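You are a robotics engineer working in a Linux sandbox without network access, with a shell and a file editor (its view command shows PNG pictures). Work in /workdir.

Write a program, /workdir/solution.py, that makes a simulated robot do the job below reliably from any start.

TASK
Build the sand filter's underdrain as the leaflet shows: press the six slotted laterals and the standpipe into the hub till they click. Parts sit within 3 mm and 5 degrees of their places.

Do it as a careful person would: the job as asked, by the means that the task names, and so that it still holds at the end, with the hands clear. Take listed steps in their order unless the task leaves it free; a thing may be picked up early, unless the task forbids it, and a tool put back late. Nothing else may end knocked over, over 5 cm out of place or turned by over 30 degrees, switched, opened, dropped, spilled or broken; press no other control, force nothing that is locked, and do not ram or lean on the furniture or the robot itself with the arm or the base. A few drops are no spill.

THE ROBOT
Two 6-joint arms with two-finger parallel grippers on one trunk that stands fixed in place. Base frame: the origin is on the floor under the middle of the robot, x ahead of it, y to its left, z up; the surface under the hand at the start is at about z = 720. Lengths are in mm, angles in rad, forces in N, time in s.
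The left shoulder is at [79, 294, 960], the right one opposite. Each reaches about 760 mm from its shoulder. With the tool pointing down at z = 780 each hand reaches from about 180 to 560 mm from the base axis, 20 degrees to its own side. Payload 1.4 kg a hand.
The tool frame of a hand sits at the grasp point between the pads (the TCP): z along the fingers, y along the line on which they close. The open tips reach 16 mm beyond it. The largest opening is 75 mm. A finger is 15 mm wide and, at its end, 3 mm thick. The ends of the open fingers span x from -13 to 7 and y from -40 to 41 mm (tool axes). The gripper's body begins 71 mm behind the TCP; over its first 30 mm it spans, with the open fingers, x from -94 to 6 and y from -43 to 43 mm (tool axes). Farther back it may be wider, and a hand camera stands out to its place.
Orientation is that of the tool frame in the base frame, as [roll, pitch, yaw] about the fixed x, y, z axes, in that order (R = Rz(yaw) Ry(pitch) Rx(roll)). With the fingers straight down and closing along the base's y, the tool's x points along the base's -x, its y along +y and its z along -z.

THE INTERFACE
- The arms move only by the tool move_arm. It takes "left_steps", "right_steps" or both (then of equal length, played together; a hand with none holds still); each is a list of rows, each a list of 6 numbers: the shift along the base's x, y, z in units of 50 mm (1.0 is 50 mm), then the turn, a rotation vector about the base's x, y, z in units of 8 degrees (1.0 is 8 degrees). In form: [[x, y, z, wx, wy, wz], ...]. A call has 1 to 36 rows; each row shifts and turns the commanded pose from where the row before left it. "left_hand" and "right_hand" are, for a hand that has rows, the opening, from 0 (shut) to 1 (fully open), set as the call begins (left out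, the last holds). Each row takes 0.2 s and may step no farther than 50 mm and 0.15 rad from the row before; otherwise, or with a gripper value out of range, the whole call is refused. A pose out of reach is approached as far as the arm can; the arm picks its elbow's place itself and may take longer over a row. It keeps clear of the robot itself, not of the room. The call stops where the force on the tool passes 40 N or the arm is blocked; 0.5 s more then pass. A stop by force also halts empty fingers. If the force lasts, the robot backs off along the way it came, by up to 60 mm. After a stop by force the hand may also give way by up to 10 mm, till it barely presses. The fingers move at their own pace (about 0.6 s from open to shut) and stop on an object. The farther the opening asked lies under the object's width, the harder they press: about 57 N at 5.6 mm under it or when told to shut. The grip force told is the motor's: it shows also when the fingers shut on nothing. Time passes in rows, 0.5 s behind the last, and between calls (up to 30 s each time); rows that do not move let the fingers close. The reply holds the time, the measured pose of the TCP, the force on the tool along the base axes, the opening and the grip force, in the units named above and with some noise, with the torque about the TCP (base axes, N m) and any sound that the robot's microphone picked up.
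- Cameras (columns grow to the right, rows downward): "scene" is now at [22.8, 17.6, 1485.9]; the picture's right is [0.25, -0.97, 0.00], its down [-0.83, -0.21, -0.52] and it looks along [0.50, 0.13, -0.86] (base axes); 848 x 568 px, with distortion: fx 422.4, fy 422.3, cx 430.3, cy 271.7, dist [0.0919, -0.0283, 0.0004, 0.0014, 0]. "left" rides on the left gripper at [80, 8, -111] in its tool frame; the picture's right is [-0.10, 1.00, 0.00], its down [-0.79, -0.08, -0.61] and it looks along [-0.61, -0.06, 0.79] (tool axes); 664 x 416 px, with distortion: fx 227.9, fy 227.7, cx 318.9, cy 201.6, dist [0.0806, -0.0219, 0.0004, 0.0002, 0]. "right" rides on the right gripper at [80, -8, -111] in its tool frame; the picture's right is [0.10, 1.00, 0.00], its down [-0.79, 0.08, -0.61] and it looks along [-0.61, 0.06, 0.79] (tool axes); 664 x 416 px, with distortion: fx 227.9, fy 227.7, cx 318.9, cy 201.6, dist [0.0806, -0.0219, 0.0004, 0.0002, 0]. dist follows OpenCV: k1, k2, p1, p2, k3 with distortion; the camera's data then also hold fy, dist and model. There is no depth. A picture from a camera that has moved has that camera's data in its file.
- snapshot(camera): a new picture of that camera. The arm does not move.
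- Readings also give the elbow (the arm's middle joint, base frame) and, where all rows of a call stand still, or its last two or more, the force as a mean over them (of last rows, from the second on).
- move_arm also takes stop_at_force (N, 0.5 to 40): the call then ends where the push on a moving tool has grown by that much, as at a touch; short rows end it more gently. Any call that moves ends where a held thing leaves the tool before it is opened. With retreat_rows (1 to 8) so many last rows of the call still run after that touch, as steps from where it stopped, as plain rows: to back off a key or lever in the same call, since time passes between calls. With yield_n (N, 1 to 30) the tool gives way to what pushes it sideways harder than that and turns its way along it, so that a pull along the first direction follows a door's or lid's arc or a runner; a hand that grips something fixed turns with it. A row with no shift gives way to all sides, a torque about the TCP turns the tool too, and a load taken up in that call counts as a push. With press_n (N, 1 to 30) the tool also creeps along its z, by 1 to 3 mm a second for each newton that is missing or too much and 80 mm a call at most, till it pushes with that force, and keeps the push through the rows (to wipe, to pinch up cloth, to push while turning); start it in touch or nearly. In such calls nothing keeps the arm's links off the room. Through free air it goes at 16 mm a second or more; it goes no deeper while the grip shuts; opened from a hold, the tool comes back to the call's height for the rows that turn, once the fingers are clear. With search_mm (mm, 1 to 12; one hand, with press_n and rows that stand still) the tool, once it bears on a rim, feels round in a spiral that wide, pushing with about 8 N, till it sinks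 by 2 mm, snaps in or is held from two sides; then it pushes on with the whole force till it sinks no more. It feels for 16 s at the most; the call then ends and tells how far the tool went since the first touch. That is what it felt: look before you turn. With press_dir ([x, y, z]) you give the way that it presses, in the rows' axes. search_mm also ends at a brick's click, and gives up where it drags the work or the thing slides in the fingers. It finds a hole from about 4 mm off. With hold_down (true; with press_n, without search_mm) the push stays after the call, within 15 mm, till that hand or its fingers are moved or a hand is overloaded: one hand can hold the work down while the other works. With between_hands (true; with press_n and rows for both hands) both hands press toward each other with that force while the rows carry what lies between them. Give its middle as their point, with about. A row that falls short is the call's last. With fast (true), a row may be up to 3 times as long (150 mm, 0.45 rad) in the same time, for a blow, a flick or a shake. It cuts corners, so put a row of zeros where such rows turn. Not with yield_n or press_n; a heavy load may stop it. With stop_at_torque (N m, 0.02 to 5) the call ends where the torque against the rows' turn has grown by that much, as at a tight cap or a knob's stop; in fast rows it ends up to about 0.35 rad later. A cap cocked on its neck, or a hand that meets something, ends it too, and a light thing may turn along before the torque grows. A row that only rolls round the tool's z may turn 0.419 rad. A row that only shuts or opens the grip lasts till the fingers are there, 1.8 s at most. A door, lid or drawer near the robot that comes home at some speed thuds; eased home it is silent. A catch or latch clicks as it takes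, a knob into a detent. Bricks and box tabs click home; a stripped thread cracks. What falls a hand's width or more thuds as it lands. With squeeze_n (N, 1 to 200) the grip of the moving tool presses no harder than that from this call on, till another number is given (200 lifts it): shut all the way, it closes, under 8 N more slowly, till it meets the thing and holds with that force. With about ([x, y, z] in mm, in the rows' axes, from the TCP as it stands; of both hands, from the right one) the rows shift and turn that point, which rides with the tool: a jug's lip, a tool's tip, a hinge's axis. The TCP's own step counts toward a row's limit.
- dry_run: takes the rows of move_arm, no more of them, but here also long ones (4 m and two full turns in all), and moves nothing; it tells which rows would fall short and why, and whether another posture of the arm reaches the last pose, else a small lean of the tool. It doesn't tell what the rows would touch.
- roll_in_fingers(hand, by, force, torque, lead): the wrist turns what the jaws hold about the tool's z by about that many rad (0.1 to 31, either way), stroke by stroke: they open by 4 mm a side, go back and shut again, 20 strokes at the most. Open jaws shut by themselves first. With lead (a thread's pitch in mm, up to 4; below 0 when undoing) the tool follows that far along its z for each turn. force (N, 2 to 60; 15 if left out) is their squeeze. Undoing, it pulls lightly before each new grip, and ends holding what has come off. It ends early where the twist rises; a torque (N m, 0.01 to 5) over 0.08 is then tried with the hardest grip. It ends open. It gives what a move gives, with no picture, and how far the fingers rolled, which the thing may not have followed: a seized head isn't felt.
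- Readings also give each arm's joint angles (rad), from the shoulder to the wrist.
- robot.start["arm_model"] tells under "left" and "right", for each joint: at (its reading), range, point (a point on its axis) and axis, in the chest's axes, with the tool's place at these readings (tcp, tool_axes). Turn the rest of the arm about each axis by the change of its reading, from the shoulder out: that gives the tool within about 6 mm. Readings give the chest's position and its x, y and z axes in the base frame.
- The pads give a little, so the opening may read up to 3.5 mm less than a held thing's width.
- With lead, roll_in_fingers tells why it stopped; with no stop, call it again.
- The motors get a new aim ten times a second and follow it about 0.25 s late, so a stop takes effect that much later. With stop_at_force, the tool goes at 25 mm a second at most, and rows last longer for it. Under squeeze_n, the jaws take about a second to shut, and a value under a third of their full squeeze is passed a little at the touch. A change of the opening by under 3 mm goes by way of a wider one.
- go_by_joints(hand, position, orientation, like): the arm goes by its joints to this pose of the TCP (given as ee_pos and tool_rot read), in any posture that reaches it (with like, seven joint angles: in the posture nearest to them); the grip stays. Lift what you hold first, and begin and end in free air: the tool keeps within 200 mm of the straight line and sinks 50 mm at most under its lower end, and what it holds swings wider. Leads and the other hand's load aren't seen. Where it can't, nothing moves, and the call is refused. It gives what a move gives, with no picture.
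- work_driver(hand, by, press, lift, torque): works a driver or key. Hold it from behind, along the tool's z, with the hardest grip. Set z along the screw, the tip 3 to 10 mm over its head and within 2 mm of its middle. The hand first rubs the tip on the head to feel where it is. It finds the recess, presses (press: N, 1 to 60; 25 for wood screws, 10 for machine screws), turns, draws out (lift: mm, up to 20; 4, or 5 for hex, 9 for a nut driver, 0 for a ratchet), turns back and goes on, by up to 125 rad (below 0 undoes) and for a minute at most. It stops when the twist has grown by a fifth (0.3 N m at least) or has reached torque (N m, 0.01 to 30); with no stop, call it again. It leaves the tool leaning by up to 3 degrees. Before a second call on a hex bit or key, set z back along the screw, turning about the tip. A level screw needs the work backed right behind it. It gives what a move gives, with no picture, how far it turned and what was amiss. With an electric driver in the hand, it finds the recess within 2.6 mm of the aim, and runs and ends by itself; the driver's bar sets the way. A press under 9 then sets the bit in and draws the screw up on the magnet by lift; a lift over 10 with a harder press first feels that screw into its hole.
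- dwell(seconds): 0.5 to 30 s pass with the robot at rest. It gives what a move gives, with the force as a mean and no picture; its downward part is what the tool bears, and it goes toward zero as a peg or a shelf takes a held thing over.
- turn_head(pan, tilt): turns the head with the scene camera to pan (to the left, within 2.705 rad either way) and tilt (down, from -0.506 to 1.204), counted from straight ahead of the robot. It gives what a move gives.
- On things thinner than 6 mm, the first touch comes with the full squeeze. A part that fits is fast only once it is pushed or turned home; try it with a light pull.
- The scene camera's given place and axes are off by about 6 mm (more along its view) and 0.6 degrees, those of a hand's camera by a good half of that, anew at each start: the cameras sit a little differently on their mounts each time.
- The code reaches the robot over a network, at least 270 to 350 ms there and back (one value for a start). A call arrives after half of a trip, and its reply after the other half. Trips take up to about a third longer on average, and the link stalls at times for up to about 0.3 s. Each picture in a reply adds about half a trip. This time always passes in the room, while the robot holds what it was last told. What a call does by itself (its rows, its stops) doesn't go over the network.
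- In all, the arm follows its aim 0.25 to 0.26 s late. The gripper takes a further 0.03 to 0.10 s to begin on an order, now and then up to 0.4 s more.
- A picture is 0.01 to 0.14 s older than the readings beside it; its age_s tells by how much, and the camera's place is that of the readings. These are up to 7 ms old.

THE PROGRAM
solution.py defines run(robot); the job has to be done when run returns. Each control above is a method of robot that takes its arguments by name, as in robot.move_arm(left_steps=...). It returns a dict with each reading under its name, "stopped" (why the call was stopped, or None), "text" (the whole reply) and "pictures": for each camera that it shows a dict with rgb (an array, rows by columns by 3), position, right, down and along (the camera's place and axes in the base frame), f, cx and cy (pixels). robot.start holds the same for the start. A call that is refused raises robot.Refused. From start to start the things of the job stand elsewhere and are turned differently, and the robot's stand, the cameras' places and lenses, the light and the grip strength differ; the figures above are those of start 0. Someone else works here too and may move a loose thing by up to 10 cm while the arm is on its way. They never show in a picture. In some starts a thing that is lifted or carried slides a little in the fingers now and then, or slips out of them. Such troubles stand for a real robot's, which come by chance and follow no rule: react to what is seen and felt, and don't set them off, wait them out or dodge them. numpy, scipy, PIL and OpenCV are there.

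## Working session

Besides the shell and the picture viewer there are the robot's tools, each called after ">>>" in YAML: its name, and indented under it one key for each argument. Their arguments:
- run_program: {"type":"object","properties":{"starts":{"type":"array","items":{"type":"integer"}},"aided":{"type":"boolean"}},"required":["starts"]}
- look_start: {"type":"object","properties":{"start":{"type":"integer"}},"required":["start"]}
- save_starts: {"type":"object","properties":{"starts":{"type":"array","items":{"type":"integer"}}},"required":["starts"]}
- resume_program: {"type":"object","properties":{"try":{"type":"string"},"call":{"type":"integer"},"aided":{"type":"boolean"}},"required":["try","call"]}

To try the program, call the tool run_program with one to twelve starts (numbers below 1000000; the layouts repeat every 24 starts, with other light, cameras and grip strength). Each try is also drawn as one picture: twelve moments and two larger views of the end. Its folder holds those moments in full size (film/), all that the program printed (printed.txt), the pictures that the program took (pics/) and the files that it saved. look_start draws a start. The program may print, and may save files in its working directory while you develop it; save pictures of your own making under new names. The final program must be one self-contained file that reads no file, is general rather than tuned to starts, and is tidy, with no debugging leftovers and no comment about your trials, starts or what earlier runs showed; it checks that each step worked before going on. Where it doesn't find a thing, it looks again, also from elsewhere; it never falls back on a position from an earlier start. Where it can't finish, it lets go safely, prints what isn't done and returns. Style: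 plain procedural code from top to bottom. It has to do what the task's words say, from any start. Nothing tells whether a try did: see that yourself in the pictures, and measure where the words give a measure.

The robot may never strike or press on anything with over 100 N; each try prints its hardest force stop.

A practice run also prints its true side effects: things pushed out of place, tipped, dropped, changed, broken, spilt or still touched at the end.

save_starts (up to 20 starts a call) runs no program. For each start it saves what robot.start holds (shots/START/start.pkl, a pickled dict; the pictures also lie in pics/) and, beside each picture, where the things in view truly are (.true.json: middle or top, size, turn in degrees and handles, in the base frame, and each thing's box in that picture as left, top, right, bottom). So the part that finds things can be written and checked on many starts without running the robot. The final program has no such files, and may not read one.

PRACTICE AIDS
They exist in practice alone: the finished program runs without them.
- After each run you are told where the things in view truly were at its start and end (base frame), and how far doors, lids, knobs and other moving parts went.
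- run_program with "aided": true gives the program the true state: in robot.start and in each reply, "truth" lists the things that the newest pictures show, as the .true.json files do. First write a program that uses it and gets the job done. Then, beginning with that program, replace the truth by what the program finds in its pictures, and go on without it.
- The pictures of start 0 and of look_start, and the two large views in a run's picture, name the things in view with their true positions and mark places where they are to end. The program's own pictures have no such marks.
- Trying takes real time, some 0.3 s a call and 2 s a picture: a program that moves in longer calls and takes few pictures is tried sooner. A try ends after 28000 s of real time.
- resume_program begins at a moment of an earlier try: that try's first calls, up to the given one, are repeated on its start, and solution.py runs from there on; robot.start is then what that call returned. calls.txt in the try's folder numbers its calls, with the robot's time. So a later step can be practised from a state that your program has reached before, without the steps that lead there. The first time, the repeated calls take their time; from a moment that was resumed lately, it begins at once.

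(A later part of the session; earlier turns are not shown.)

```bash
cd /workdir; sed -n 330,740p solution.py
```

```text
def nudge(goals, forces=None):
    """One short move in which each aim keeps the lead that its joint is seen to need; forces
    are added to what the hands press with."""
    aims = {}
    for hand, goal in goals.items():
        arm, target = ARM[hand], angles_for(hand, goal)
        ahead = arm['aim'] - angles(hand)
        if forces:
            ahead += lean(hand, forces[hand])
        else:
            way = np.where(abs(target - angles(hand)) > 0.004, np.sign(target - angles(hand)), arm['way'])
            most = 0.75 * (lead(way) - lead(arm['way']))
            ahead += np.clip(0.7 * lead(way) - ahead, np.minimum(most, 0), np.maximum(most, 0))
            arm['way'] = way
        aim = np.clip(target + ahead, LOW - 0.1, HIGH + 0.1)
        aims[hand] = [(arm['aim'] + aim) / 2, aim, aim]
    send(aims)


def creep(hand, goal, step):
    """Move a hand straight to a goal in nudges; tells how far off it ends."""
    start = where(hand)
    count = 1 + int(apart(start, goal) / step)
    for i in range(count + 4):
        if i < count or apart(where(hand), goal) > 3:
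            nudge({hand: start @ twist(untwist(inv(start) @ goal) * min((i + 1) / count, 1))})
    return apart(where(hand), goal)


def relax(hands):
    """Take back the force with which the hands press or pull."""
    send({h: [motor_angles(h)] * 2 for h in hands})
    for hand in hands:
        ARM[hand]['way'] = np.zeros(6)


# ---------------------------------------------------------------- seeing

def project(view, points):
    """Pixels of points given in the base frame."""
    p = apply(inv(view['pose']), points)
    x, y = (p[..., i] / np.maximum(p[..., 2], 0.45 * norm(p, axis=-1)) for i in (0, 1))
    k1, k2, p1, p2, k3 = view['dist']
    r2 = np.minimum(x * x + y * y, 3.2)
    d = 1 + r2 * (k1 + r2 * (k2 + r2 * k3))
    return np.stack([view['f'] * (x * d + 2 * p1 * x * y + p2 * (r2 + 2 * x * x)) + view['cx'],
                     view['fy'] * (y * d + p1 * (r2 + 2 * y * y) + 2 * p2 * x * y) + view['cy']], -1)


def sample(image, pixels, kind=cv2.INTER_LINEAR):
    return cv2.remap(image, pixels.astype(np.float32), None, kind)


def cover(view, pose, hulls, border=3):
    """Leave out of a view what these convex bodies hide."""
    for hull in hulls:
        corners = cv2.convexHull(project(view, apply(pose, hull)).round().astype(np.int32))
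        cv2.fillConvexPoly(view['free'], corners, 0)
        cv2.polylines(view['free'], [corners], True, 0, 2 * border)


def beside(view, pose, part, border):
    """A copy of a view that leaves out a part."""
    view = dict(view, free=view['free'].copy())
    cover(view, pose, part['hulls'], border)
    return view


def develop(picture):
    """A view: the camera's given pose, the picture's brightness, warmth and gradients."""
    view = {k: picture[k] for k in ('f', 'fy', 'cx', 'cy', 'dist')}
    axes = np.transpose([picture['right'], picture['down'], picture['along']])
    view['pose'] = frame(picture['position'], Rotation.from_matrix(axes).as_matrix())
    rgb = cv2.GaussianBlur(picture['rgb'].astype(np.float32), (0, 0), 0.6)
    view['light'] = rgb.mean(2)
    tint = cv2.GaussianBlur(rgb[..., 0] - rgb[..., 2], (0, 0), 0.7)
    view['warmth'] = tint / (3 * view['light'] + 20)
    gain = 1 / np.sqrt(cv2.blur(view['light'], (15, 15)) / 128 + 0.1)
    view['slopes'] = np.dstack([cv2.Scharr(c, -1, dx, 1 - dx) / 32 * gain
                                for c in (view['light'], 0.7 * tint) for dx in (1, 0)])
    view['free'] = np.pad(np.ones(np.subtract(tint.shape, 8), np.float32), 4)
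    return view


def look(camera):
    """Take a picture; a hand comes to rest first, and its own fingers are left out."""
    if camera != 'scene':
        for _ in range(4):
            before = where(camera)
            rest(camera, 1)
            if apart(before, where(camera)) < 1.2:
                break
    view = develop(STATE['robot'].snapshot(camera=camera)['pictures'][camera])
    if camera == 'scene':
        return view
    view['angles'] = backward(camera, view['pose'] @ inv(MOUNT[camera])) - BACKLASH * ARM[camera]['way']
    view['pose'], view['tool'] = camera_pose(camera, view['angles']), true_pose(camera, view['angles'])
    cover(view, view['tool'], finger(1, opening(camera)) + finger(-1, opening(camera)) + [PALM], 4)
    return view


def hidden(part, points, eye):
    """Which points of a part lie behind its own cylinders."""
    rays = (eye - points) / norm(eye - points, axis=1)[:, None]
    behind = np.zeros(len(points), bool)
    for axis, s0, s1, radius, lift in part['solids']:
        p = points - Z * lift
        along, rate = p @ axis, rays @ axis + 1e-9
        a, b = 1 - rate ** 2 + 1e-9, (p * rays).sum(1) - along * rate
        square = b * b - a * ((p * p).sum(1) - along ** 2 - (radius - 0.35) ** 2)
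        root = np.sqrt(np.maximum(square, 0))
        ends = np.sort([(s0 + 0.35 - along) / rate, (s1 - 0.35 - along) / rate], 0)
        behind |= np.minimum((root - b) / a, ends[1]) > np.maximum((-root - b) / a, ends[0]).clip(0)
    return behind


def outline(part, eye):
    """All points of a part that can show as edges from the eye, with their tangents."""
    edges = [part['edges']]
    for axis, s0, s1, radius, lift in part['rods']:
        out = eye - Z * lift - axis * (eye - Z * lift).dot(axis)
        c = min(radius / norm(out), 0.999)
        for side in (1, -1):
            p = Z * lift + radius * (c * out + side * np.sqrt(1 - c * c) * np.cross(axis, out)) / norm(out)
            edges.append(segment(p + axis * s0, p + axis * s1, int((s1 - s0) / 3) + 1))
    return np.vstack(edges)


def match_edges(view, part, pose, width):
    """A part's visible edge points, their normals in the picture, the way to the picture's
    edge along these, and that edge's strength."""
    eye = apply(inv(pose), view['pose'][:3, 3])
    edges = outline(part, eye)
    pixels = project(view, apply(pose, edges[:, :3]))
    tangent = project(view, apply(pose, edges[:, :3] + edges[:, 3:])) - pixels
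    normal = tangent[:, ::-1] * (-1, 1) / (norm(tangent, axis=1)[:, None] + 1e-9)
    steps = np.arange(-width - 0.5, width + 0.6, 0.5)
    slopes = sample(view['slopes'], pixels[:, None] + normal[:, None] * steps[:, None], cv2.INTER_CUBIC)
    strength = norm(np.einsum('nscd,nd->nsc', slopes.reshape(len(edges), -1, 2, 2), normal), axis=2)
    a, b, c = strength[:, :-2], strength[:, 1:-1], strength[:, 2:]
    peaks = b * ((b >= a) & (b > c))
    best = np.arange(len(edges)), (np.sqrt(peaks) * np.exp(-0.7 * (steps[1:-1] / width) ** 2)).argmax(1)
    way = steps[1:-1][best[1]] + (0.25 * (a - c) / np.minimum(a - 2 * b + c, -1e-6))[best].clip(-0.5, 0.5)
    shows = ~hidden(part, edges[:, :3], eye) & (sample(view['free'], pixels[None])[0] > 0.9)
    shows &= norm(tangent, axis=1) > 0.25 * np.median(norm(tangent, axis=1))
    return shows, edges[:, :3], normal, way, peaks[best]


def fit(views, part, guess, doubt, widths=(6, 5, 4, 3, 2, 1.5, 1.5), start=None):
    """Fit a part's pose to the pictures' edges, near a guess with a doubt of (mm, mm, mm,
    degrees, degrees, degrees) in its own axes. Gives the pose and the share of edges met."""
    prior = np.diag(1 / np.r_[doubt[:3], np.radians(doubt[3:])] ** 2)
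    probes = np.diag([0.1] * 3 + [0.001] * 3)
    pose = guess if start is None else start
    for width in widths:
        A, b, met = prior.copy(), -prior @ untwist(inv(guess) @ pose), []
        for view in views:
            shows, *found = match_edges(view, part, pose, width)
            points, normal, way, strength = (f[shows] for f in found)
            moved = project(view, np.array([apply(pose @ twist(d), points) for d in [np.zeros(6), *probes]]))
            J = ((moved[1:] - moved[0]) * normal).sum(2).T / probes.diagonal()
            trust = np.clip((strength - 1.5) / 6, 0, 1)
            step = np.zeros(6)
            for _ in range(3):
                weight = 2 * trust / (1 + ((way - J @ step) / (0.3 * width)) ** 2)
                step = np.linalg.solve(A + J.T @ (J * weight[:, None]), b + J.T @ (weight * way))
            A, b = A + J.T @ (J * weight[:, None]), b + J.T @ (weight * way)
            met += list(np.clip(2 * trust, 0, 1) * np.exp(-(way / 0.7) ** 2))
        pose = pose @ twist(np.linalg.solve(A, b))
    return pose, np.sum(met) / max(len(met), 50)


def polish(views, part, guess, doubt, start=None):
    """Fit, then try afresh from beside the best pose for as long as that meets more edges."""
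    pose, quality = fit(views, part, guess, doubt, start=start)
    hops = np.diag(np.r_[np.minimum(doubt[:3], 5), np.radians(np.minimum(doubt[3:], 4))])
    for _ in range(3):
        tries = [fit(views, part, guess, doubt, (4, 3, 2, 1.5, 1.5), pose @ twist(hop)) for hop in [*hops, *-hops]]
        other, better = max(tries, key=lambda t: t[1])
        if better < quality + 0.015:
            break
        pose, quality = other, better
    return fit(views, part, guess, doubt, (1.5, 1.5, 1.5), pose)


def seek(view, part, guess, radius, doubt):
    """Fit a part that may lie within a radius of the guess, across the line of sight."""
    shows, points, normal = match_edges(view, part, guess, 1)[:3]
    if shows.sum() < 20:
        return guess, 0.0
    ray = guess[:3, 3] - view['pose'][:3, 3]
    steps = np.arange(-radius, radius + 1, 2.5)
    shifts = np.array(list(itertools.product(steps, steps))) @ across(ray / norm(ray))
    pixels = project(view, apply(guess, points[shows]) + shifts[:, None])
    slopes = [sample(view['slopes'], pixels + normal[shows] * d) for d in (-1.5, 0, 1.5)]
    strength = norm((np.reshape(slopes, (3, len(shifts), -1, 2, 2)) * normal[shows, None]).sum(4), axis=3)
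    score = (strength.max(0).clip(1, 8) * sample(view['free'], pixels)).mean(1).astype(np.float32)
    peaks = score * (score == cv2.dilate(score.reshape(len(steps), -1), np.ones((3, 3))).ravel())
    best = [np.zeros(3), *shifts[np.argsort(-peaks)[:2 + radius // 15]]]
    return max((fit([view], part, shift(*s) @ guess, doubt) for s in best), key=lambda t: t[1])


def sight(view, thing, radius, doubt=(15, 15, 2.5, 0.5, 0.7, 8)):
    """The pose of a level thing that should lie within a radius of where it was seen last."""
    part, old = thing['part'], thing['pose']
    rough = seek(view, part, old, radius, np.add(doubt, (0, 0, 8, 0, 1, 0)))[0]
    level = flat(*rough[:2, 3], old[2, 3] - TABLE, heading(rough))
    pose, quality = polish([view], part, level, doubt, rough)
    if quality < 0.38 or norm((pose - old)[:2, 3]) > radius + 8:
        raise Trouble(f"the {part['name']} is not where it was")
    return pose


def sight_bore(view, seat):
    """How far across its axis a socket's dark bore lies from where this seat would have it."""
    mouth = seat @ shift(44)
    eye = apply(inv(mouth), view['pose'][:3, 3])
    face = box([0], range(-13, 14), range(-13, 14))
    face = face[norm(face, axis=1) < 13]
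    floor = face - (face - eye) * LATERAL['spigot'] / eye[0]
    dark = (norm(face, axis=1) < 11) & (norm(floor[:, 1:], axis=1) < 10.3)
    shifts = box([0], np.arange(-12, 12.1, 0.25), np.arange(-7, 7.1, 0.5))
    pixels = project(view, apply(mouth, shifts[:, None] + face))
    light, free = np.log(sample(view['light'], pixels) + 10), sample(view['free'], pixels)
    rim, bore = ((light * free) @ part / (free @ part + 1e-6) for part in (~dark, dark))
    contrast = (rim - bore) * (free @ dark > 0.2 * dark.sum())
    if contrast.max() < 0.45:
        raise Trouble('the socket does not show before the lateral')
    return shifts[contrast.argmax()]


# ---------------------------------------------------------------- the table, seen from the head

CELL, CORNER, SIZE = 4, np.array([0, -800]), np.array([250, 400])
HEAD_POSES = [(0.05, 1.0), (0.35, 0.9), (-0.3, 0.9), (0.05, 1.15)]
SCENE_DOUBT = (8, 8, 4, 1, 2, 10)


def cells(points):
    return np.clip((points[..., :2] - CORNER) / CELL, 0, SIZE - 1).round().astype(np.int32)


def paint(grid, points, value):
    cv2.fillConvexPoly(grid, cv2.convexHull(cells(points)[:, ::-1].copy()), float(value))


def disc(radius):
    return cv2.getStructuringElement(cv2.MORPH_ELLIPSE, (2 * round(radius / CELL) + 1,) * 2)


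def top_view(view, image, height):
    """An image laid on a level plane, cell by cell."""
    x, y = np.indices(SIZE) * CELL + CORNER[:, None, None]
    pixels = project(view, np.dstack([x, y, np.full(x.shape, TABLE + height)]))
    return sample(np.float32(image * view['free']), pixels)


def mark_wood(view):
    """Note how far each pixel is something other than wood, and how light it is against wood."""
    middle = project(view, box(range(350, 600, 10), range(-250, 400, 10), [TABLE]))[None]
    wood = np.percentile(sample(view['warmth'], middle), 60)
    view['other'] = np.clip((wood - 0.04 - view['warmth']) / 0.05, 0, 1)
    view['shade'] = view['light'] / np.median(sample(view['light'], middle))


def spot(view, part, count):
    """Level poses where a blotch of the part's size and shade lies on the wood."""
    dark = part is HUB
    alike = np.clip((1.25 - view['shade'] if dark else view['shade'] - 0.5) / 0.3, 0, 1)
    image = top_view(view, view['other'] * alike, 24 if dark else part['height'])
    length, width = (0, 42) if dark else (part['skin'][:, 0].max() - 14, part['width'] / 2 + 1)
    x, y = np.mgrid[-30:31, -30:31] * CELL
    turns = np.arange(0, 1 if dark else 180, 6)
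    scores = []
    for a in np.radians(turns):
        out = np.hypot((abs(x * np.cos(a) + y * np.sin(a)) - length).clip(0), y * np.cos(a) - x * np.sin(a)) - width
        inner, outer = out < -2, (out > 5) & (out < 18)
        scores.append(cv2.filter2D(image, -1, inner / inner.sum() - outer / outer.sum()))
    score, which = np.max(scores, 0), np.argmax(scores, 0)
    x, y = np.indices(SIZE) * CELL + CORNER[:, None, None]
    score[(x < 200) | (np.hypot(x - 60, abs(y) - 300) > 830) | (abs(y) > 660)] = 0
    peaks = np.argwhere((score == cv2.dilate(score, disc(16))) & (score > 0.25))
    peaks = sorted(peaks, key=lambda p: -score[tuple(p)])[:count]
    return [flat(*(CORNER + CELL * p), part['height'], turns[which[tuple(p)]]) for p in peaks]


def lay(view, pose, height):
    """A pose made level, and slid along the line of sight to a height over the table."""
    ray = (pose - view['pose'])[:3, 3]
    return flat(*pose[:2, 3] + ray[:2] * (TABLE + height - pose[2, 3]) / ray[2], height, heading(pose))


def find(view, part, count, least):
    """Up to count such parts on the table, the best fit first."""
    turns = range(0, 60, 12) if part is HUB else (0, 180)
    found = [max((seek(view, part, guess @ turn(Z, a), 10, SCENE_DOUBT) for a in turns), key=lambda t: t[1])
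             for guess in spot(view, part, count + 5)]
    poses = []
    for pose, quality in sorted(found, key=lambda t: -t[1]):
        if quality > least and all(apart(pose, p) > 22 for p in poses):
            poses.append(pose)
    return [dict(part=part, pose=lay(view, pose, part['height'])) for pose in poses[:count]]


def is_seated(view, part, seat, least):
    """Whether a part sits in a socket, rather than before it or not at all."""
    fits = [fit([view], part, seat @ shift(-back), (8, 4, 4, 1, 3, 5)) for back in (-5, 0, 5, 30, 42)]
    pose, quality = max(fits, key=lambda t: t[1])
    ray = (seat - view['pose'])[:3, 3]
    aside = norm(np.cross(ray / norm(ray), (pose - seat)[:3, 3]))
    core = project(view, apply(seat, box(range(-50, 31, 5), (-5, 0, 5), [0])))
    return quality > least and aside < 9 and sample(view['other'], core[None]).mean() > 0.85


def read_hub(view, pose):
    """The hub at about this pose with what is in it, and how well that fits the picture."""
    topped = is_seated(view, PIPE, pose @ TOP_SOCKET, 0.5)
    around = beside(view, pose @ TOP_SOCKET, PIPE, 2) if topped else view
    part = hub_shape(tuple(k for k in range(6) if is_seated(around, LATERAL, pose @ SOCKETS[k], 0.36)), topped)
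    pose, quality = polish([view], part, pose, SCENE_DOUBT)
    return dict(part=part, pose=lay(view, pose, 0)), quality


def level_hub(view, hub, radius):
    """The hub's pose on the table, within a radius of where it was seen last."""
    return lay(view, sight(view, hub, radius, SCENE_DOUBT), 0)


def read_table(view):
    """The hub with what is in it, and the loose parts; nothing if the hub does not show."""
    mark_wood(view)
    hub, quality = max((read_hub(view, t['pose']) for t in find(view, HUB, 2, 0.33)),
                       key=lambda t: t[1], default=(None, 0))
    if quality < 0.54:
        return []
    cover(view, hub['pose'], hub['part']['hulls'], 2)
    things = [hub]
    for part, count, least in ((PIPE, 1 - hub['part']['topped'], 0.6), (LATERAL, 6 - len(hub['part']['filled']), 0.5)):
        for thing in find(view, part, count, least) if count else ():
            cover(view, thing['pose'], part['hulls'], 2)
            things.append(thing)
    return things


def map_table(view, things):
    """Map how high the other things stand. The leaflet is told from the wall by its print."""
    paper = cv2.morphologyEx(view['shade'], cv2.MORPH_CLOSE, np.ones((31, 31)))
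    ink = np.uint8((view['shade'] < 0.55 * paper) & (view['other'] * view['free'] > 0.9))
    solid = view['other'] * cv2.dilate(cv2.erode(ink, np.ones((2, 2))), np.ones((41, 41)))
    standing, heights = 1, np.zeros(SIZE, np.float32)
    for height in range(0, 300, 20):
        layer = cv2.morphologyEx(np.uint8(top_view(view, solid, height) > 0.5), cv2.MORPH_OPEN, disc(8))
        standing = standing & cv2.morphologyEx(layer, cv2.MORPH_CLOSE, disc(12))
        heights += 20 * standing
    # Near the robot, what is not wood is the floor beyond the table's edge, or something low.
    i, j = cells(np.array([500, 430]))
    heights[:i] = np.minimum(heights[:i], 50)
    heights[:i, :j] = 0
    STATE['clutter'] = heights
    if 'table' not in STATE:
        STATE['table'] = np.zeros(SIZE, np.uint8)
        paint(STATE['table'], np.vstack([apply(t['pose'], t['part']['skin']) for t in things]), 1)
        STATE['table'] = cv2.erode(STATE['table'], disc(20))
        STATE['rests'] = [dict(part=PIPE_REST, pose=shift(z=-PIPE['height']) @ t['pose'])
                          for t in things if t['part'] is PIPE]
    for thing in things:
        if thing['part'] is PIPE and all(apart(thing['pose'], rest['pose']) > 45 for rest in STATE['rests']):
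            thing['pose'][2, 3] = TABLE + 20


def survey():
    """Look over the table with the hands parked, from more than one side if a part is missing."""
    best = 0, None, None
    for pan, tilt in HEAD_POSES:
        if STATE.get('head') != (pan, tilt):
            STATE['head'], STATE['reply'] = (pan, tilt), STATE['robot'].turn_head(pan=pan, tilt=tilt)
        view = look('scene')
        things = read_table(view)
        count = len(things) + sum(len(t['part']['filled']) + t['part']['topped'] for t in things[:1])
        if count > best[0]:
            best = count, view, things
        if count == 8:
            break
    if not best[0]:
        raise Trouble('the hub is not to be seen')
    STATE['things'], STATE['hub'] = best[2], best[2][0]
    map_table(*best[1:])


# ---------------------------------------------------------------- moving among the things

ROBOT = [box((0, 178), (-510, 510), [885]), box((0, 100), (-400, 400), [2000]),
         box((0, 150), (180, 400), [2000]), box((0, 150), (-180, -400), [2000])]
PARK = {h: shift(130, 570 * s, 950) @ turn(Z, 60 * s) @ DOWN for h, s in SIDE.items()}


def some(options):
    """All the options, or, where a step keeps failing, a part of them taken by chance."""
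    return [o for o in options if STATE['dice'].random() * STATE['failures'] < 1] or options


def ground(margin, without=(), more=()):
    """A map of how high the things and the robot's body reach over the table, grown by a margin."""
    things = [t for t in STATE['things'] + STATE['rests'] if not any(t is w for w in without)]
    hulls = [apply(t['pose'], hull) for t in things for hull in t['part']['hulls']] + ROBOT + list(more)
    heights = np.zeros(SIZE, np.float32)
    for hull in sorted(hulls, key=lambda points: points[:, 2].max()):
        paint(heights, hull, hull[:, 2].max() - TABLE)
    return cv2.dilate(np.maximum(heights, STATE['clutter']), disc(margin))
```

```bash
cd /workdir; sed -n 740,1040p solution.py
```

```text
    return cv2.dilate(np.maximum(heights, STATE['clutter']), disc(margin))


def headroom(heights, points, *poses):
    """How far points stay above the map at these poses."""
    p = np.vstack([apply(T, points) for T in poses])
    return (p[:, 2] - TABLE - heights[tuple(cells(p).T)]).min()


def on_table(point):
    return STATE['table'][tuple(cells(point))] > 0


def laden(part, grip):
    """Points on a hand and on the part that it holds."""
    return np.vstack([hand_points(part['width']), apply(inv(grip), part['skin'])])


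def body(hand):
    held = ARM[hand]['held']
    return laden(held['part'], ARM[hand]['grip']) if held else hand_points(opening(hand))


def curve(hand, start, goal, pull, share):
    """Poses along a way that the joints can go; at a share of its length it is pulled back and aside."""
    qa, qb = (np.clip(angles_for(hand, T), LOW, HIGH) for T in (start, goal))
    pulled = shift(-pull[0], pull[1] * SIDE[hand]) @ forward(hand, qa + share * (qb - qa))
    middle = np.clip(backward(hand, pulled), LOW, HIGH)
    count = 2 + int(max((apart(start, goal) + norm(pull)) / 22, abs(qb - qa).max() / 0.07))
    return [true_pose(hand, (1 - s) ** 2 * qa + 2 * s * (1 - s) * middle + s * s * qb) for s in [0, *eased(count)]]


def route(hand, start, goal, heights, points, gap):
    """The joint angles of a clear way from above one pose to above another, raised only where
    things are in the way. A part that has far to go up or down is kept low for long."""
    climb, best = (goal - start)[2, 3] if ARM[hand]['held'] else 0, (np.inf, None)
    for pull, share in [((0, 0), 0.5), *itertools.product([(150, 0), (250, 100), (300, 0)], (0.5, 0.05, 0.95))]:
        cost = norm(pull) + 3 * abs(climb) * (share if climb > 0 else 1 - share)
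        if cost >= best[0]:
            continue
        poses = curve(hand, start, goal, pull, share)
        run = np.r_[0, norm(np.diff([apply(T, points) for T in poses], axis=0), axis=2).max(1).cumsum()]
        need = np.array([gap + 2 - headroom(heights, points, T) for T in poses])
        lifts = (need - 0.5 * abs(run[:, None] - run)).max(1).clip(0)
        path = [np.clip(angles_for(hand, shift(z=z) @ T), LOW, HIGH) for z, T in zip(lifts, poses)]
        if lifts.max() < 260 and headroom(heights, points, *(true_pose(hand, q) for q in path)) >= gap:
            best = min(best, (cost + lifts.max(), path), key=lambda way: way[0])
    return best[1]


def travel(hand, goal, width=None):
    """Take a hand up, across and down to a pose, clear of the things and the other hand."""
    start, other = where(hand), apply(where(OTHER[hand]), body(OTHER[hand]))
    points = body(hand) if width is None else hand_points(width)
    for margin in (35, 18, 9, 0)[ARM[hand]['calibrated']:]:
        heights = ground(margin, [ARM[h]['held'] for h in ARM], [other])
        if path := route(hand, start, goal, heights, points, max(margin, 10)):
            break
    else:
        raise Trouble(f'the {hand} hand has no clear way')
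    up, down = (straight(hand, a, b, 10) if apart(a, b) > 1 else []
                for a, b in ((start, true_pose(hand, path[0])), (true_pose(hand, path[-1]), goal)))
    aims = aims_along(hand, up + path[1:] + down)
    send({hand: aims + aims[-1:]}, None if width is None else {hand: width})


def park(hand):
    """Take a hand out of the head's view; after a stop, its aim is set anew there."""
    if apart(where(hand), PARK[hand]) > 40:
        travel(hand, PARK[hand])
    if ARM[hand]['adrift']:
        q, reply = angles_for(hand, PARK[hand]), STATE['reply']
        T = forward(hand, q)
        STATE['reply'] = STATE['robot'].go_by_joints(
            hand=hand, position=T[:3, 3].tolist(), like=list(reply[hand + '_joint angles']),
            orientation=Rotation.from_matrix(T[:3, :3]).as_euler('xyz').tolist())
        ARM[hand].update(aim=q, adrift=False)


def viewpoints(hand, target, places, pitches, rolls, heights):
    """Clear poses in reach from which a target lies at one of these places in the tool frame."""
    bearing = np.degrees(np.arctan2(target[1] - 300 * SIDE[hand], target[0] - 60))
    poses = [shift(*target) @ turn(Z, bearing + swing) @ turn(X, roll) @ turn(Y, -pitch) @ DOWN @ inv(shift(*place))
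             for swing, pitch, roll, place in itertools.product(range(-60, 61, 15), pitches, rolls, places)]
    return some([T for T in poses if leeway(hand, T) > 0.12 and headroom(heights, hand_points(75), T) > 30])


def unlike(poses, seen, trait):
    """The pose that differs most in a trait from all those seen from."""
    return max(poses, key=lambda T: min(norm(trait(T) - trait(S)) for S in seen))


def misfit(unknowns, hand, sightings, hub):
    """How badly arm errors and a turn of the hub explain the sightings, in standard deviations."""
    errors, middle = unknowns[:15] * ARM_DOUBT, hub @ turn(Z, unknowns[15]) @ shift(z=30)
    terms = [unknowns[:15], unknowns[15:] / 1.5]
    for q, seen in sightings:
        camera = camera_pose(hand, q, errors)
        pose = camera @ seen @ shift(z=30)
        ray = (pose - camera)[:3, 3] / apart(pose, camera)
        terms += [np.array([*across(ray), ray]) @ (pose - middle)[:3, 3] / (0.5, 0.4, 0.8),
                  np.degrees(untwist(inv(middle) @ pose)[3:]) / 0.4]
    return np.concatenate(terms)


def calibrate(hand):
    """Look at the hub from several sides, and fit the arm's errors so that the sightings agree."""
    hub, sightings, tried = STATE['hub'], [], []
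    ARM[hand]['errors'] = np.zeros(15)
    poses = viewpoints(hand, hub['pose'][:3, 3] + 30 * Z, [(25, y, 105) for y in (-35, 0, 35)],
                       (0, 20, 40), (-20, 0, 20), ground(30))
    while len(sightings) < 6:
        poses = [T for T in poses if leeway(hand, T) > 0.08]
        if not poses or len(tried) > len(sightings) + 2:
            raise Trouble(f'the {hand} hand does not get to see the hub')
        tried.append(unlike(poses, tried, lambda T: angles_for(hand, T)) if tried else
                     min(poses, key=lambda T: norm(angles_for(hand, T)[3:])))
        travel(hand, tried[-1], 75)
        view = look(hand)
        try:
            seen = sight(view, hub, 25 if sightings else 50, (15, 15, 12, 5, 5, 8))
        except Trouble:
            continue
        sightings.append((view['angles'], inv(view['pose']) @ seen))
        fitted = least_squares(misfit, np.zeros(16), args=(hand, sightings, hub['pose']), loss='soft_l1')
        ARM[hand]['errors'] = fitted.x[:15] * ARM_DOUBT
    park(hand)
    if abs(fitted.fun).mean() > 1.2 or apart(level_hub(look('scene'), hub, 5), hub['pose']) > 3:
        raise Trouble(f'the sightings of the hub from the {hand} hand do not agree')
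    ARM[hand]['calibrated'] = True


def pick(hand, thing, spin, grip):
    """Grip a part that is rolled by spin, after a look from afar and one from near by."""
    part = thing['part']
    for back, radius in ((85, 25), (40, 10)):
        travel(hand, thing['pose'] @ turn(X, spin) @ grip @ shift(z=-back), part['span'])
        thing['pose'] = sight(look(hand), thing, radius)
    goal = thing['pose'] @ turn(X, spin) @ grip
    if creep(hand, goal, 11) < 9:
        rest(hand, 5, 0)
    if abs(opening(hand) - part['width']) > 4:
        release(hand)
        raise Trouble(f"the {hand} hand has not got the {part['name']}")
    ARM[hand].update(held=thing, grip=grip, home=goal)


def release(hand):
    """Open a hand and draw it back along its fingers."""
    held, ARM[hand]['held'] = ARM[hand]['held'], None
    if held:
        held['pose'] = held_pose(hand)
    rest(hand, 4, min(max(opening(hand), 24) + 22, 75))
    slide({hand: where(hand) @ shift(z=-45)}, 8)


def put_down(hand, goal):
    """Lower what a hand holds toward this pose of the tool till it stands, and let it go."""
    travel(hand, shift(z=22) @ goal)
    for height in (16, 10, 4, -1):
        nudge({hand: shift(z=height) @ goal})
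        if (where(hand) - goal)[2, 3] > height + 6:
            break
    relax([hand])
    release(hand)


# ---------------------------------------------------------------- planning

WORK = np.array([400, 30])
LATERAL_GRIPS = [shift(-12, 0, 8) @ turn(Y, -pitch) @ DOWN for pitch in (25, 30, 20, 15, 35)]
PIPE_GRIPS = [shift(-86) @ turn(Y, -pitch) @ turn(Z, flip) @ DOWN @ shift(z=-8)
              for flip, pitches in ((180, (15, 25, 0, 35, -5, -10)), (0, (30, 45))) for pitch in pitches]


def carrying_grips(part):
    if part['name'] == 'hub':
        return [shift(z=58.5) @ turn(Z, a) @ turn(Y, -pitch) @ DOWN
                for pitch in (15, 0, 30, 45) for a in range(0, 360, 15)]
    places = (0, -25) if part is LATERAL else (0, -45, 45, -86, 70)
    return [shift(x, 0, 8) @ turn(Y, -pitch) @ turn(Z, flip) @ DOWN
            for pitch in (15, 0, 30, 40) for x in places for flip in (0, 180)]


def holds(hand, thing, grips, graze=0):
    """The ways to grip a thing where it is, each a spin about its axis and a grip, the easy first.
    The soft arm may have to give way to the table by graze."""
    part, heights, found = thing['part'], ground(8, [thing]), []
    heights[heights == 0] = -graze
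    points = hand_points(part['span'])
    for spin, grip in itertools.product(range(-part['spin'], part['spin'] + 1, 5), grips):
        poses = [thing['pose'] @ turn(X, spin) @ grip @ shift(z=-back) for back in (0, 40, 85)]
        room = leeway(hand, *poses)
        if room > 0.03 and headroom(heights, points, *poses) > -2:
            found.append((abs(spin) - 150 * min(room, 0.25), spin, grip))
    return some([way[1:] for way in sorted(found, key=lambda way: way[0])])


def plan_carry(thing, goals):
    """A hand, a spin, a grip and the first of the goals to which it can carry a thing."""
    part, heights = thing['part'], ground(16, [thing])
    for graze in (0, 3, 6):
        ways = [(min(leeway(h, thing['pose'] @ turn(X, spin) @ grip), 0.25), h, spin, grip)
                for h in ARM for spin, grip in holds(h, thing, carrying_grips(part), graze)]
        if ways:
            break
    for goal in goals:
        rated = [(min(room, leeway(h, goal @ grip)), h, spin, grip) for room, h, spin, grip in ways]
        for room, hand, spin, grip in sorted(rated, key=lambda r: abs(r[2]) / 150 - r[0])[:4]:
            if room > 0.03 and headroom(heights, hand_points(part['span']), goal @ grip) > 0 and route(
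                    hand, thing['pose'] @ turn(X, spin) @ grip, goal @ grip, heights, laden(part, grip), 12):
                return hand, spin, grip, goal
    return None


def pair_grips(pose, k, choice, heights, margin):
    """With the hub at this pose: for each hand a socket of pair k, a lateral, a spin and a grip.
    A choice gives each hand a loose lateral with its holds, or None to back a seated one."""
    plan = {}
    sockets = sorted((k, k + 3), key=lambda s: -(pose @ SOCKETS[s])[1, 3])
    for hand, socket, (thing, ways) in zip(ARM, sockets, choice):
        seats = [pose @ SOCKETS[socket] @ shift(-back) for back in (0, 30, 65)]
        if (thing is None) != (socket in STATE['hub']['part']['filled']):
            return None
        for spin, grip in ways[:8]:
            poses = [seat @ grip for seat in seats]
            if leeway(hand, *poses, bend=0.55) > margin and headroom(heights, laden(LATERAL, grip), *poses) > 2:
                plan[hand] = socket, thing, spin, grip
                break
        else:
            return None
    return plan


def choices():
    """Which laterals the hands may take next, each from its own side, those near by first."""
    loose = sorted((t for t in STATE['things'] if t['part'] is LATERAL), key=lambda t: t['pose'][1, 3])
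    share, backing = (len(loose) + 1) // 2, (None, [(0, grip) for grip in LATERAL_GRIPS])
    left, right = ([(t, holds(h, t, LATERAL_GRIPS)) for t in loose[::-SIDE[h]][:share]] for h in ARM)
    pairs = [(a, b) for a in left + [backing] for b in right + [backing] if a[0] is not b[0] and a[1] and b[1]]
    return some(sorted(pairs, key=lambda pair: sum(norm(t['pose'][:2, 3] - WORK) for t, _ in pair if t)))


def open_pairs():
    """The pairs of sockets to fill next; one that is half filled comes first."""
    filled = STATE['hub']['part']['filled']
    return [k for k in range(3) if (k in filled) != (k + 3 in filled)] or [k for k in range(3) if k not in filled]


def plan_pair():
    """A way to fit the next pair with the hub where it is."""
    hub = STATE['hub']
    for choice, k in itertools.product(choices(), open_pairs()):
        plan = pair_grips(hub['pose'], k, choice, ground(10, [hub, choice[0][0], choice[1][0]]), 0.06)
        if plan and on_table(hub['pose'][:3, 3]):
            return plan
    return None


def hub_places():
    """Clear places for the hub at which the next pair can be fitted, the handiest first."""
    hub, places = STATE['hub'], []
    for x, y, skew, k in itertools.product(range(320, 521, 20), range(-60, 181, 20), range(-24, 25, 8), open_pairs()):
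        swing = wrap(90 + skew - 60 * k - heading(hub['pose']), 180)
        cost = norm((x, y) - WORK) + 0.3 * norm((x, y) - hub['pose'][:2, 3]) + 2 * abs(skew) + 0.5 * abs(swing)
        places.append((cost, k, flat(x, y, 0, heading(hub['pose']) + swing)))
    heights = ground(28, [hub])
    places = [(k, pose) for _, k, pose in sorted(places, key=lambda p: p[0])
              if on_table(pose[:3, 3] - 10 * X) and headroom(heights, hub['part']['skin'], pose) > -1]
    for choice in choices():
        heights = ground(20, [hub, choice[0][0], choice[1][0]])
        yield from (pose for k, pose in places if pair_grips(pose, k, choice, heights, 0.14))


def free_places(thing, middle, headings):
    """Clear places on the table for a thing, from a middle outward."""
    part, heights = thing['part'], ground(32, [thing])
    spots = sorted(box(range(300, 601, 30), range(-450, 451, 30)), key=lambda p: norm(p - middle))
    poses = (flat(*p, min(part['height'], 20), a) for p in spots if on_table(p) for a in headings)
    return (T for T in poses if headroom(heights, part['skin'], T) > -3 and apart(T, thing['pose']) > 40)


def pipe_holds(thing):
    """For each hand and grip that can take the standpipe: how easily, and with which spin."""
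    ways = {}
    for hand in ARM:
        for spin, grip in holds(hand, thing, PIPE_GRIPS):
            room = leeway(hand, thing['pose'] @ turn(X, spin) @ grip)
            if room > 0.08:
                ways.setdefault((hand, id(grip)), (min(room, 0.3) - abs(spin) / 250, hand, spin, grip))
    return some(list(ways.values()))


def plan_pipe(ways, hub):
    """A hand, a spin, a grip and a turn about the hub with which the standpipe can be fitted."""
    heights, points, best = ground(10, [STATE['hub']]), hand_points(PIPE['span']), (-1, None)
    for (ease, hand, spin, grip), swing in itertools.product(ways, some(range(0, 360, 10))):
        seat = hub @ turn(Z, swing) @ TOP_SOCKET @ grip
        room = min(leeway(hand, seat, shift(z=45) @ seat), 0.4)
        if room > 0.12 and ease + room > best[0] and headroom(heights, points, seat, seat @ shift(z=-45)) > 0:
            best = ease + room, (hand, spin, grip, swing)
```

```bash
cd /workdir; sed -n 1040,1300p solution.py; cat dev/edit.py
```

```text
            best = ease + room, (hand, spin, grip, swing)
    return best[1]


# ---------------------------------------------------------------- the job

def ready(*hands):
    """Whether these hands are calibrated; those that are not, are calibrated now instead."""
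    new = [hand for hand in hands if not ARM[hand]['calibrated']]
    for hand in new:
        calibrate(hand)
    return not new


def carry(thing, goals):
    """Move a thing to the first of the goals that a hand can take it to; tells if there is one."""
    plan = plan_carry(thing, goals)
    if plan and ready(plan[0]):
        hand, spin, grip, goal = plan
        pick(hand, thing, spin, grip)
        put_down(hand, goal @ grip)
    return bool(plan)


def clear_a_lateral():
    """Lay a lateral that cannot be gripped, or else the one most in the way, at its own side."""
    loose = sorted((t for t in STATE['things'] if t['part'] is LATERAL), key=lambda t: t['pose'][1, 3])
    jobs = [(t, 'right' if i < len(loose) / 2 else 'left') for i, t in enumerate(loose)]
    jobs.sort(key=lambda job: (bool(holds(job[1], job[0], LATERAL_GRIPS)), norm(job[0]['pose'][:2, 3] - WORK)))
    for thing, hand in jobs:
        places = free_places(thing, (420, 330 * SIDE[hand]), -SIDE[hand] * np.array([0, 30, 60, 85, -30]))
        if carry(thing, (T for T in places if leeway(hand, T @ LATERAL_GRIPS[0]) > 0.15)):
            return
    raise Trouble('there is no way to fit the next laterals')


def line_up(hand, seat):
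    """See how the lateral sits in the fingers and where its socket is, and bring the spigot
    before it. Gives the seat as seen; its height is known as well from the table's."""
    travel(hand, seat @ shift(-65, 0, 3) @ ARM[hand]['grip'])
    view = look(hand)
    pose, quality = polish([view], LATERAL, view['tool'] @ inv(ARM[hand]['grip']), (10, 1.5, 4, 0.1, 5, 1.5))
    if quality < 0.45:
        raise Trouble(f'the lateral is not as it should be in the {hand} hand')
    ARM[hand]['grip'] = inv(pose) @ view['tool']
    view['free'][:] = 1
    cover(view, pose, LATERAL['hulls'], 2)
    seat = seat @ shift(*sight_bore(view, seat) * (0, 1, 0.5))
    goal = seat @ shift(-28, 0, 1.5) @ ARM[hand]['grip']
    if leeway(hand, goal) < -0.02 or headroom(ground(0, STATE['things']), body(hand), goal) < 1:
        raise Trouble(f'the lateral has turned too far in the {hand} hand')
    if creep(hand, goal, 10) > 7:
        raise Trouble(f'the {hand} hand does not get to the socket')
    return seat


def depth(seats):
    """How far the held parts are short of their seats, together."""
    return -sum((inv(seat) @ held_pose(h))[0, 3] for h, seat in seats.items())


def press(seats, loose):
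    """Lead the loose parts into their sockets, then press harder and harder till they click.
    Tells whether they went in."""
    def goals(short):
        return {h: seat @ shift(-short * (h in loose)) @ ARM[h]['grip'] for h, seat in seats.items()}

    STATE['clicks'] = 0
    for gap in (7, 3, 0, -4):
        nudge(goals(ARM[loose[0]]['held']['part']['spigot'] + gap))
    for step in range(10):
        if STATE['clicks'] >= len(loose) or step > 4 and depth(seats) > 8:
            break
        if apart(*(forward(h, ARM[h]['aim']) for h in ARM)) < 120:
            break
        nudge(goals(depth(seats) / len(loose) - 3), {h: 1.5 * seat[:3, 0] for h, seat in seats.items()})
    relax(seats)
    return STATE['clicks'] >= len(loose) or depth(seats) < 7


def draw_back(seats, way):
    """Pull the hands back from their seats; gives how far they came, together."""
    before = depth(seats)
    slide({h: shift(*-way * seat[:3, 0]) @ where(h) for h, seat in seats.items()}, 4)
    return depth(seats) - before


def back_out():
    """After a press that failed, see whose lateral has stayed in the hub, and draw the others clear."""
    seats = {h: seat for h, seat in STATE.pop('seats').items() if ARM[h]['held']}
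    homes = {h: ARM[h]['home'] for h in seats}
    for hand in seats:
        ARM[hand]['home'] = None
    draw_back(seats, 14)
    hub = level_hub(look('scene'), STATE['hub'], 45)
    loose = [h for h in seats if min(apart(held_pose(h), hub @ socket) for socket in SOCKETS) > 12]
    for hand in loose:
        ARM[hand]['home'] = homes[hand]
        draw_back({hand: seats[hand]}, 30)
    for hand in set(seats) - set(loose):
        creep(hand, seats[hand] @ shift(z=-1) @ ARM[hand]['grip'], 10)
    STATE['hub']['pose'] = level_hub(look('scene'), STATE['hub'], 25)
    return loose


def fit_pair(plan):
    """Press two laterals into opposite sockets, each backing the other, and try them by a pull."""
    hub, loose = STATE['hub'], [h for h in ARM if plan[h][1]]
    for hand in sorted(ARM, key=lambda h: h not in loose):
        socket, thing, spin, grip = plan[hand]
        pick(hand, thing or dict(part=LATERAL, pose=hub['pose'] @ SOCKETS[socket]), spin, grip)
        if not thing:
            ARM[hand]['home'] = None
    for aside in ((0, 1.2), (0, 2.2), (1.8, 1.5), (-1.8, 1.5), (0, 0), (0, 3.5)):
        STATE['seats'] = seats = {h: line_up(h, hub['pose'] @ SOCKETS[plan[h][0]]) @ shift(0, *aside)
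                                  if h in loose else held_pose(h) for h in ARM}
        if press(seats, loose) and draw_back(seats, 14) < 10:
            del STATE['seats']
            break
        if not (loose := back_out()):
            break
    else:
        raise Trouble('the pair of laterals does not click home')
    for hand in ARM:
        ARM[hand]['home'] = None
    relax(ARM)


def sight_pipe(hand):
    """The pose of the standpipe that the other hand holds over the hub, seen from two sides or
    more. Each view is shifted so that it has the hub's top socket in its place."""
    other, hub, doubt = OTHER[hand], STATE['hub'], (10, 10, 10, 0.1, 6, 6)
    mouth, heights = apply(hub['pose'], 57 * Z), ground(35, [ARM[other]['held']], [apply(where(other), body(other))])
    poses = viewpoints(hand, mouth + 8 * Z, box([-20], (-135, -110, 110, 135), [105]), (20, 35, 50), [0], heights)
    poses = [T for T in poses if (T - hub['pose'])[1, 3] * SIDE[hand] > 20]
    tried, views, guesses = [], [], [held_pose(other)]

    def side(T):
        ray = (T @ MOUNT[hand])[:3, 3] - mouth
        return ray / norm(ray) * (1, 1, 0.4)

    for _ in poses[:4]:
        tried.append(unlike(poses, tried or [max(poses, key=lambda T: leeway(hand, T))], side))
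        travel(hand, tried[-1], 0)
        view = look(hand)
        cover(view, where(other), [hand_points(PIPE['width'])], 8)
        seen = sight(beside(view, guesses[0], PIPE, 8), hub, 20, (15, 15, 5, 1, 1, 8))
        views.append(dict(view, pose=shift(*mouth - apply(seen, 57 * Z)) @ view['pose']))
        guesses.append(seek(views[-1], PIPE, guesses[0], 25, doubt)[0])
        pipe, quality = max((polish(views, PIPE, guess, doubt) for guess in guesses), key=lambda t: t[1])
        if len(views) > 1 and quality > 0.48:
            return pipe
    raise Trouble('the standpipe does not show as it should over the hub')


def fit_pipe(thing, hand, spin, grip, swing):
    """Stand the pipe over the hub, line it up as the other hand sees it, and press it home."""
    pick(hand, thing, spin, grip)
    seat = STATE['hub']['pose'] @ turn(Z, swing) @ TOP_SOCKET
    for aside in ((0, 0), (0, 0), (2, 0), (-2, 0), (0, 2), (0, -2)):
        travel(hand, shift(z=50) @ seat @ ARM[hand]['grip'])
        pipe = shift(*aside) @ sight_pipe(OTHER[hand])
        ARM[hand]['grip'] = inv(pipe) @ where(hand)
        if norm(apply(inv(seat) @ pipe, np.array([99 * X, -99 * X]))[:, 1:], axis=1).max() > 15:
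            continue
        creep(hand, shift(z=33) @ seat @ ARM[hand]['grip'], 7)
        ARM[hand]['home'], home = None, ARM[hand]['home']
        if press({hand: seat}, [hand]):
            STATE['pipe_pressed'] = True
            return
        ARM[hand]['home'] = home
        draw_back({hand: seat}, 35)
    raise Trouble('the standpipe does not click home')


def next_pair():
    """Fit the next pair of laterals, or make room for it."""
    plan = plan_pair()
    if plan and ready(*ARM):
        fit_pair(plan)
    elif not plan and not carry(STATE['hub'], hub_places()):
        clear_a_lateral()


def next_pipe():
    """Fit the standpipe, or bring the hub or the standpipe to where that can be done."""
    hub, pipe = STATE['hub'], next((t for t in STATE['things'] if t['part'] is PIPE), None)
    if not pipe:
        raise Trouble('the standpipe is not to be seen')
    ways = pipe_holds(pipe)
    if plan := plan_pipe(ways, hub['pose']):
        if ready(*ARM):
            fit_pipe(pipe, *plan)
        return
    places = free_places(hub, (470, 100), [heading(hub['pose'])])
    if ways and carry(hub, (T for T in places if plan_pipe(ways, T))):
        return
    places = free_places(pipe, (500, -300), (90, 45, 135, 0, 180))
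    if not carry(pipe, (T for T in places if plan_pipe(pipe_holds(dict(part=PIPE, pose=T)), hub['pose']))):
        raise Trouble('there is no way to fit the standpipe')


def let_go():
    """Put back the loose parts that the hands hold, open the hands and park them."""
    if 'seats' in STATE:
        back_out()
    for hand in ARM:
        ARM[hand]['home'], home = None, ARM[hand]['home']
        if ARM[hand]['held'] and home is not None:
            put_down(hand, home)
        elif ARM[hand]['held']:
            release(hand)
    for hand in ARM:
        park(hand)


def report():
    part = STATE['hub']['part'] if 'hub' in STATE else HUB
    missing = 6 - len(part['filled'])
    if missing:
        print(f'Not done: {missing} of the six laterals are not in the hub.')
    if not (part['topped'] and STATE['pipe_pressed']):
        print('Not done: the standpipe is not pressed into the hub.')
    elif not missing:
        print('Done: the six laterals and the standpipe are pressed into the hub.')


def run(robot):
    STATE.clear()
    STATE.update(robot=robot, reply=robot.start, things=[], rests=[], clutter=np.zeros(SIZE, np.float32),
                 clicks=0, pipe_pressed=False, failures=0, dice=np.random.default_rng(0))
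    for hand in ARM:
        ARM[hand].update(errors=np.zeros(15), way=np.zeros(6), aim=motor_angles(hand), held=None,
                         home=None, calibrated=False, adrift=False)
    most = 0
    for step in range(50):
        try:
            let_go()
            if STATE['failures'] > 7 or step > 44:
                break
            survey()
            part = STATE['hub']['part']
            if len(part['filled']) > most:
                most, STATE['failures'] = len(part['filled']), 0
            if open_pairs():
                next_pair()
            elif not part['topped']:
                next_pipe()
            else:
                break
        except (Trouble, robot.Refused) as trouble:
            print(f'Looking again, since {trouble}.')
            STATE['failures'] += 1
    report()
def sub(f,*pairs):
    s=open('/workdir/src/'+f).read()
    for a,b in zip(pairs[::2],pairs[1::2]):
        assert a in s,(f,a); s=s.replace(a,b)
    open('/workdir/src/'+f,'w').write(s)
def swap(f,start,end,new):
    s=open('/workdir/src/'+f).read();i=s.index(start);j=s.index(end,i+1) if end else len(s)
    open('/workdir/src/'+f,'w').write(s[:i]+new+s[j:])
```

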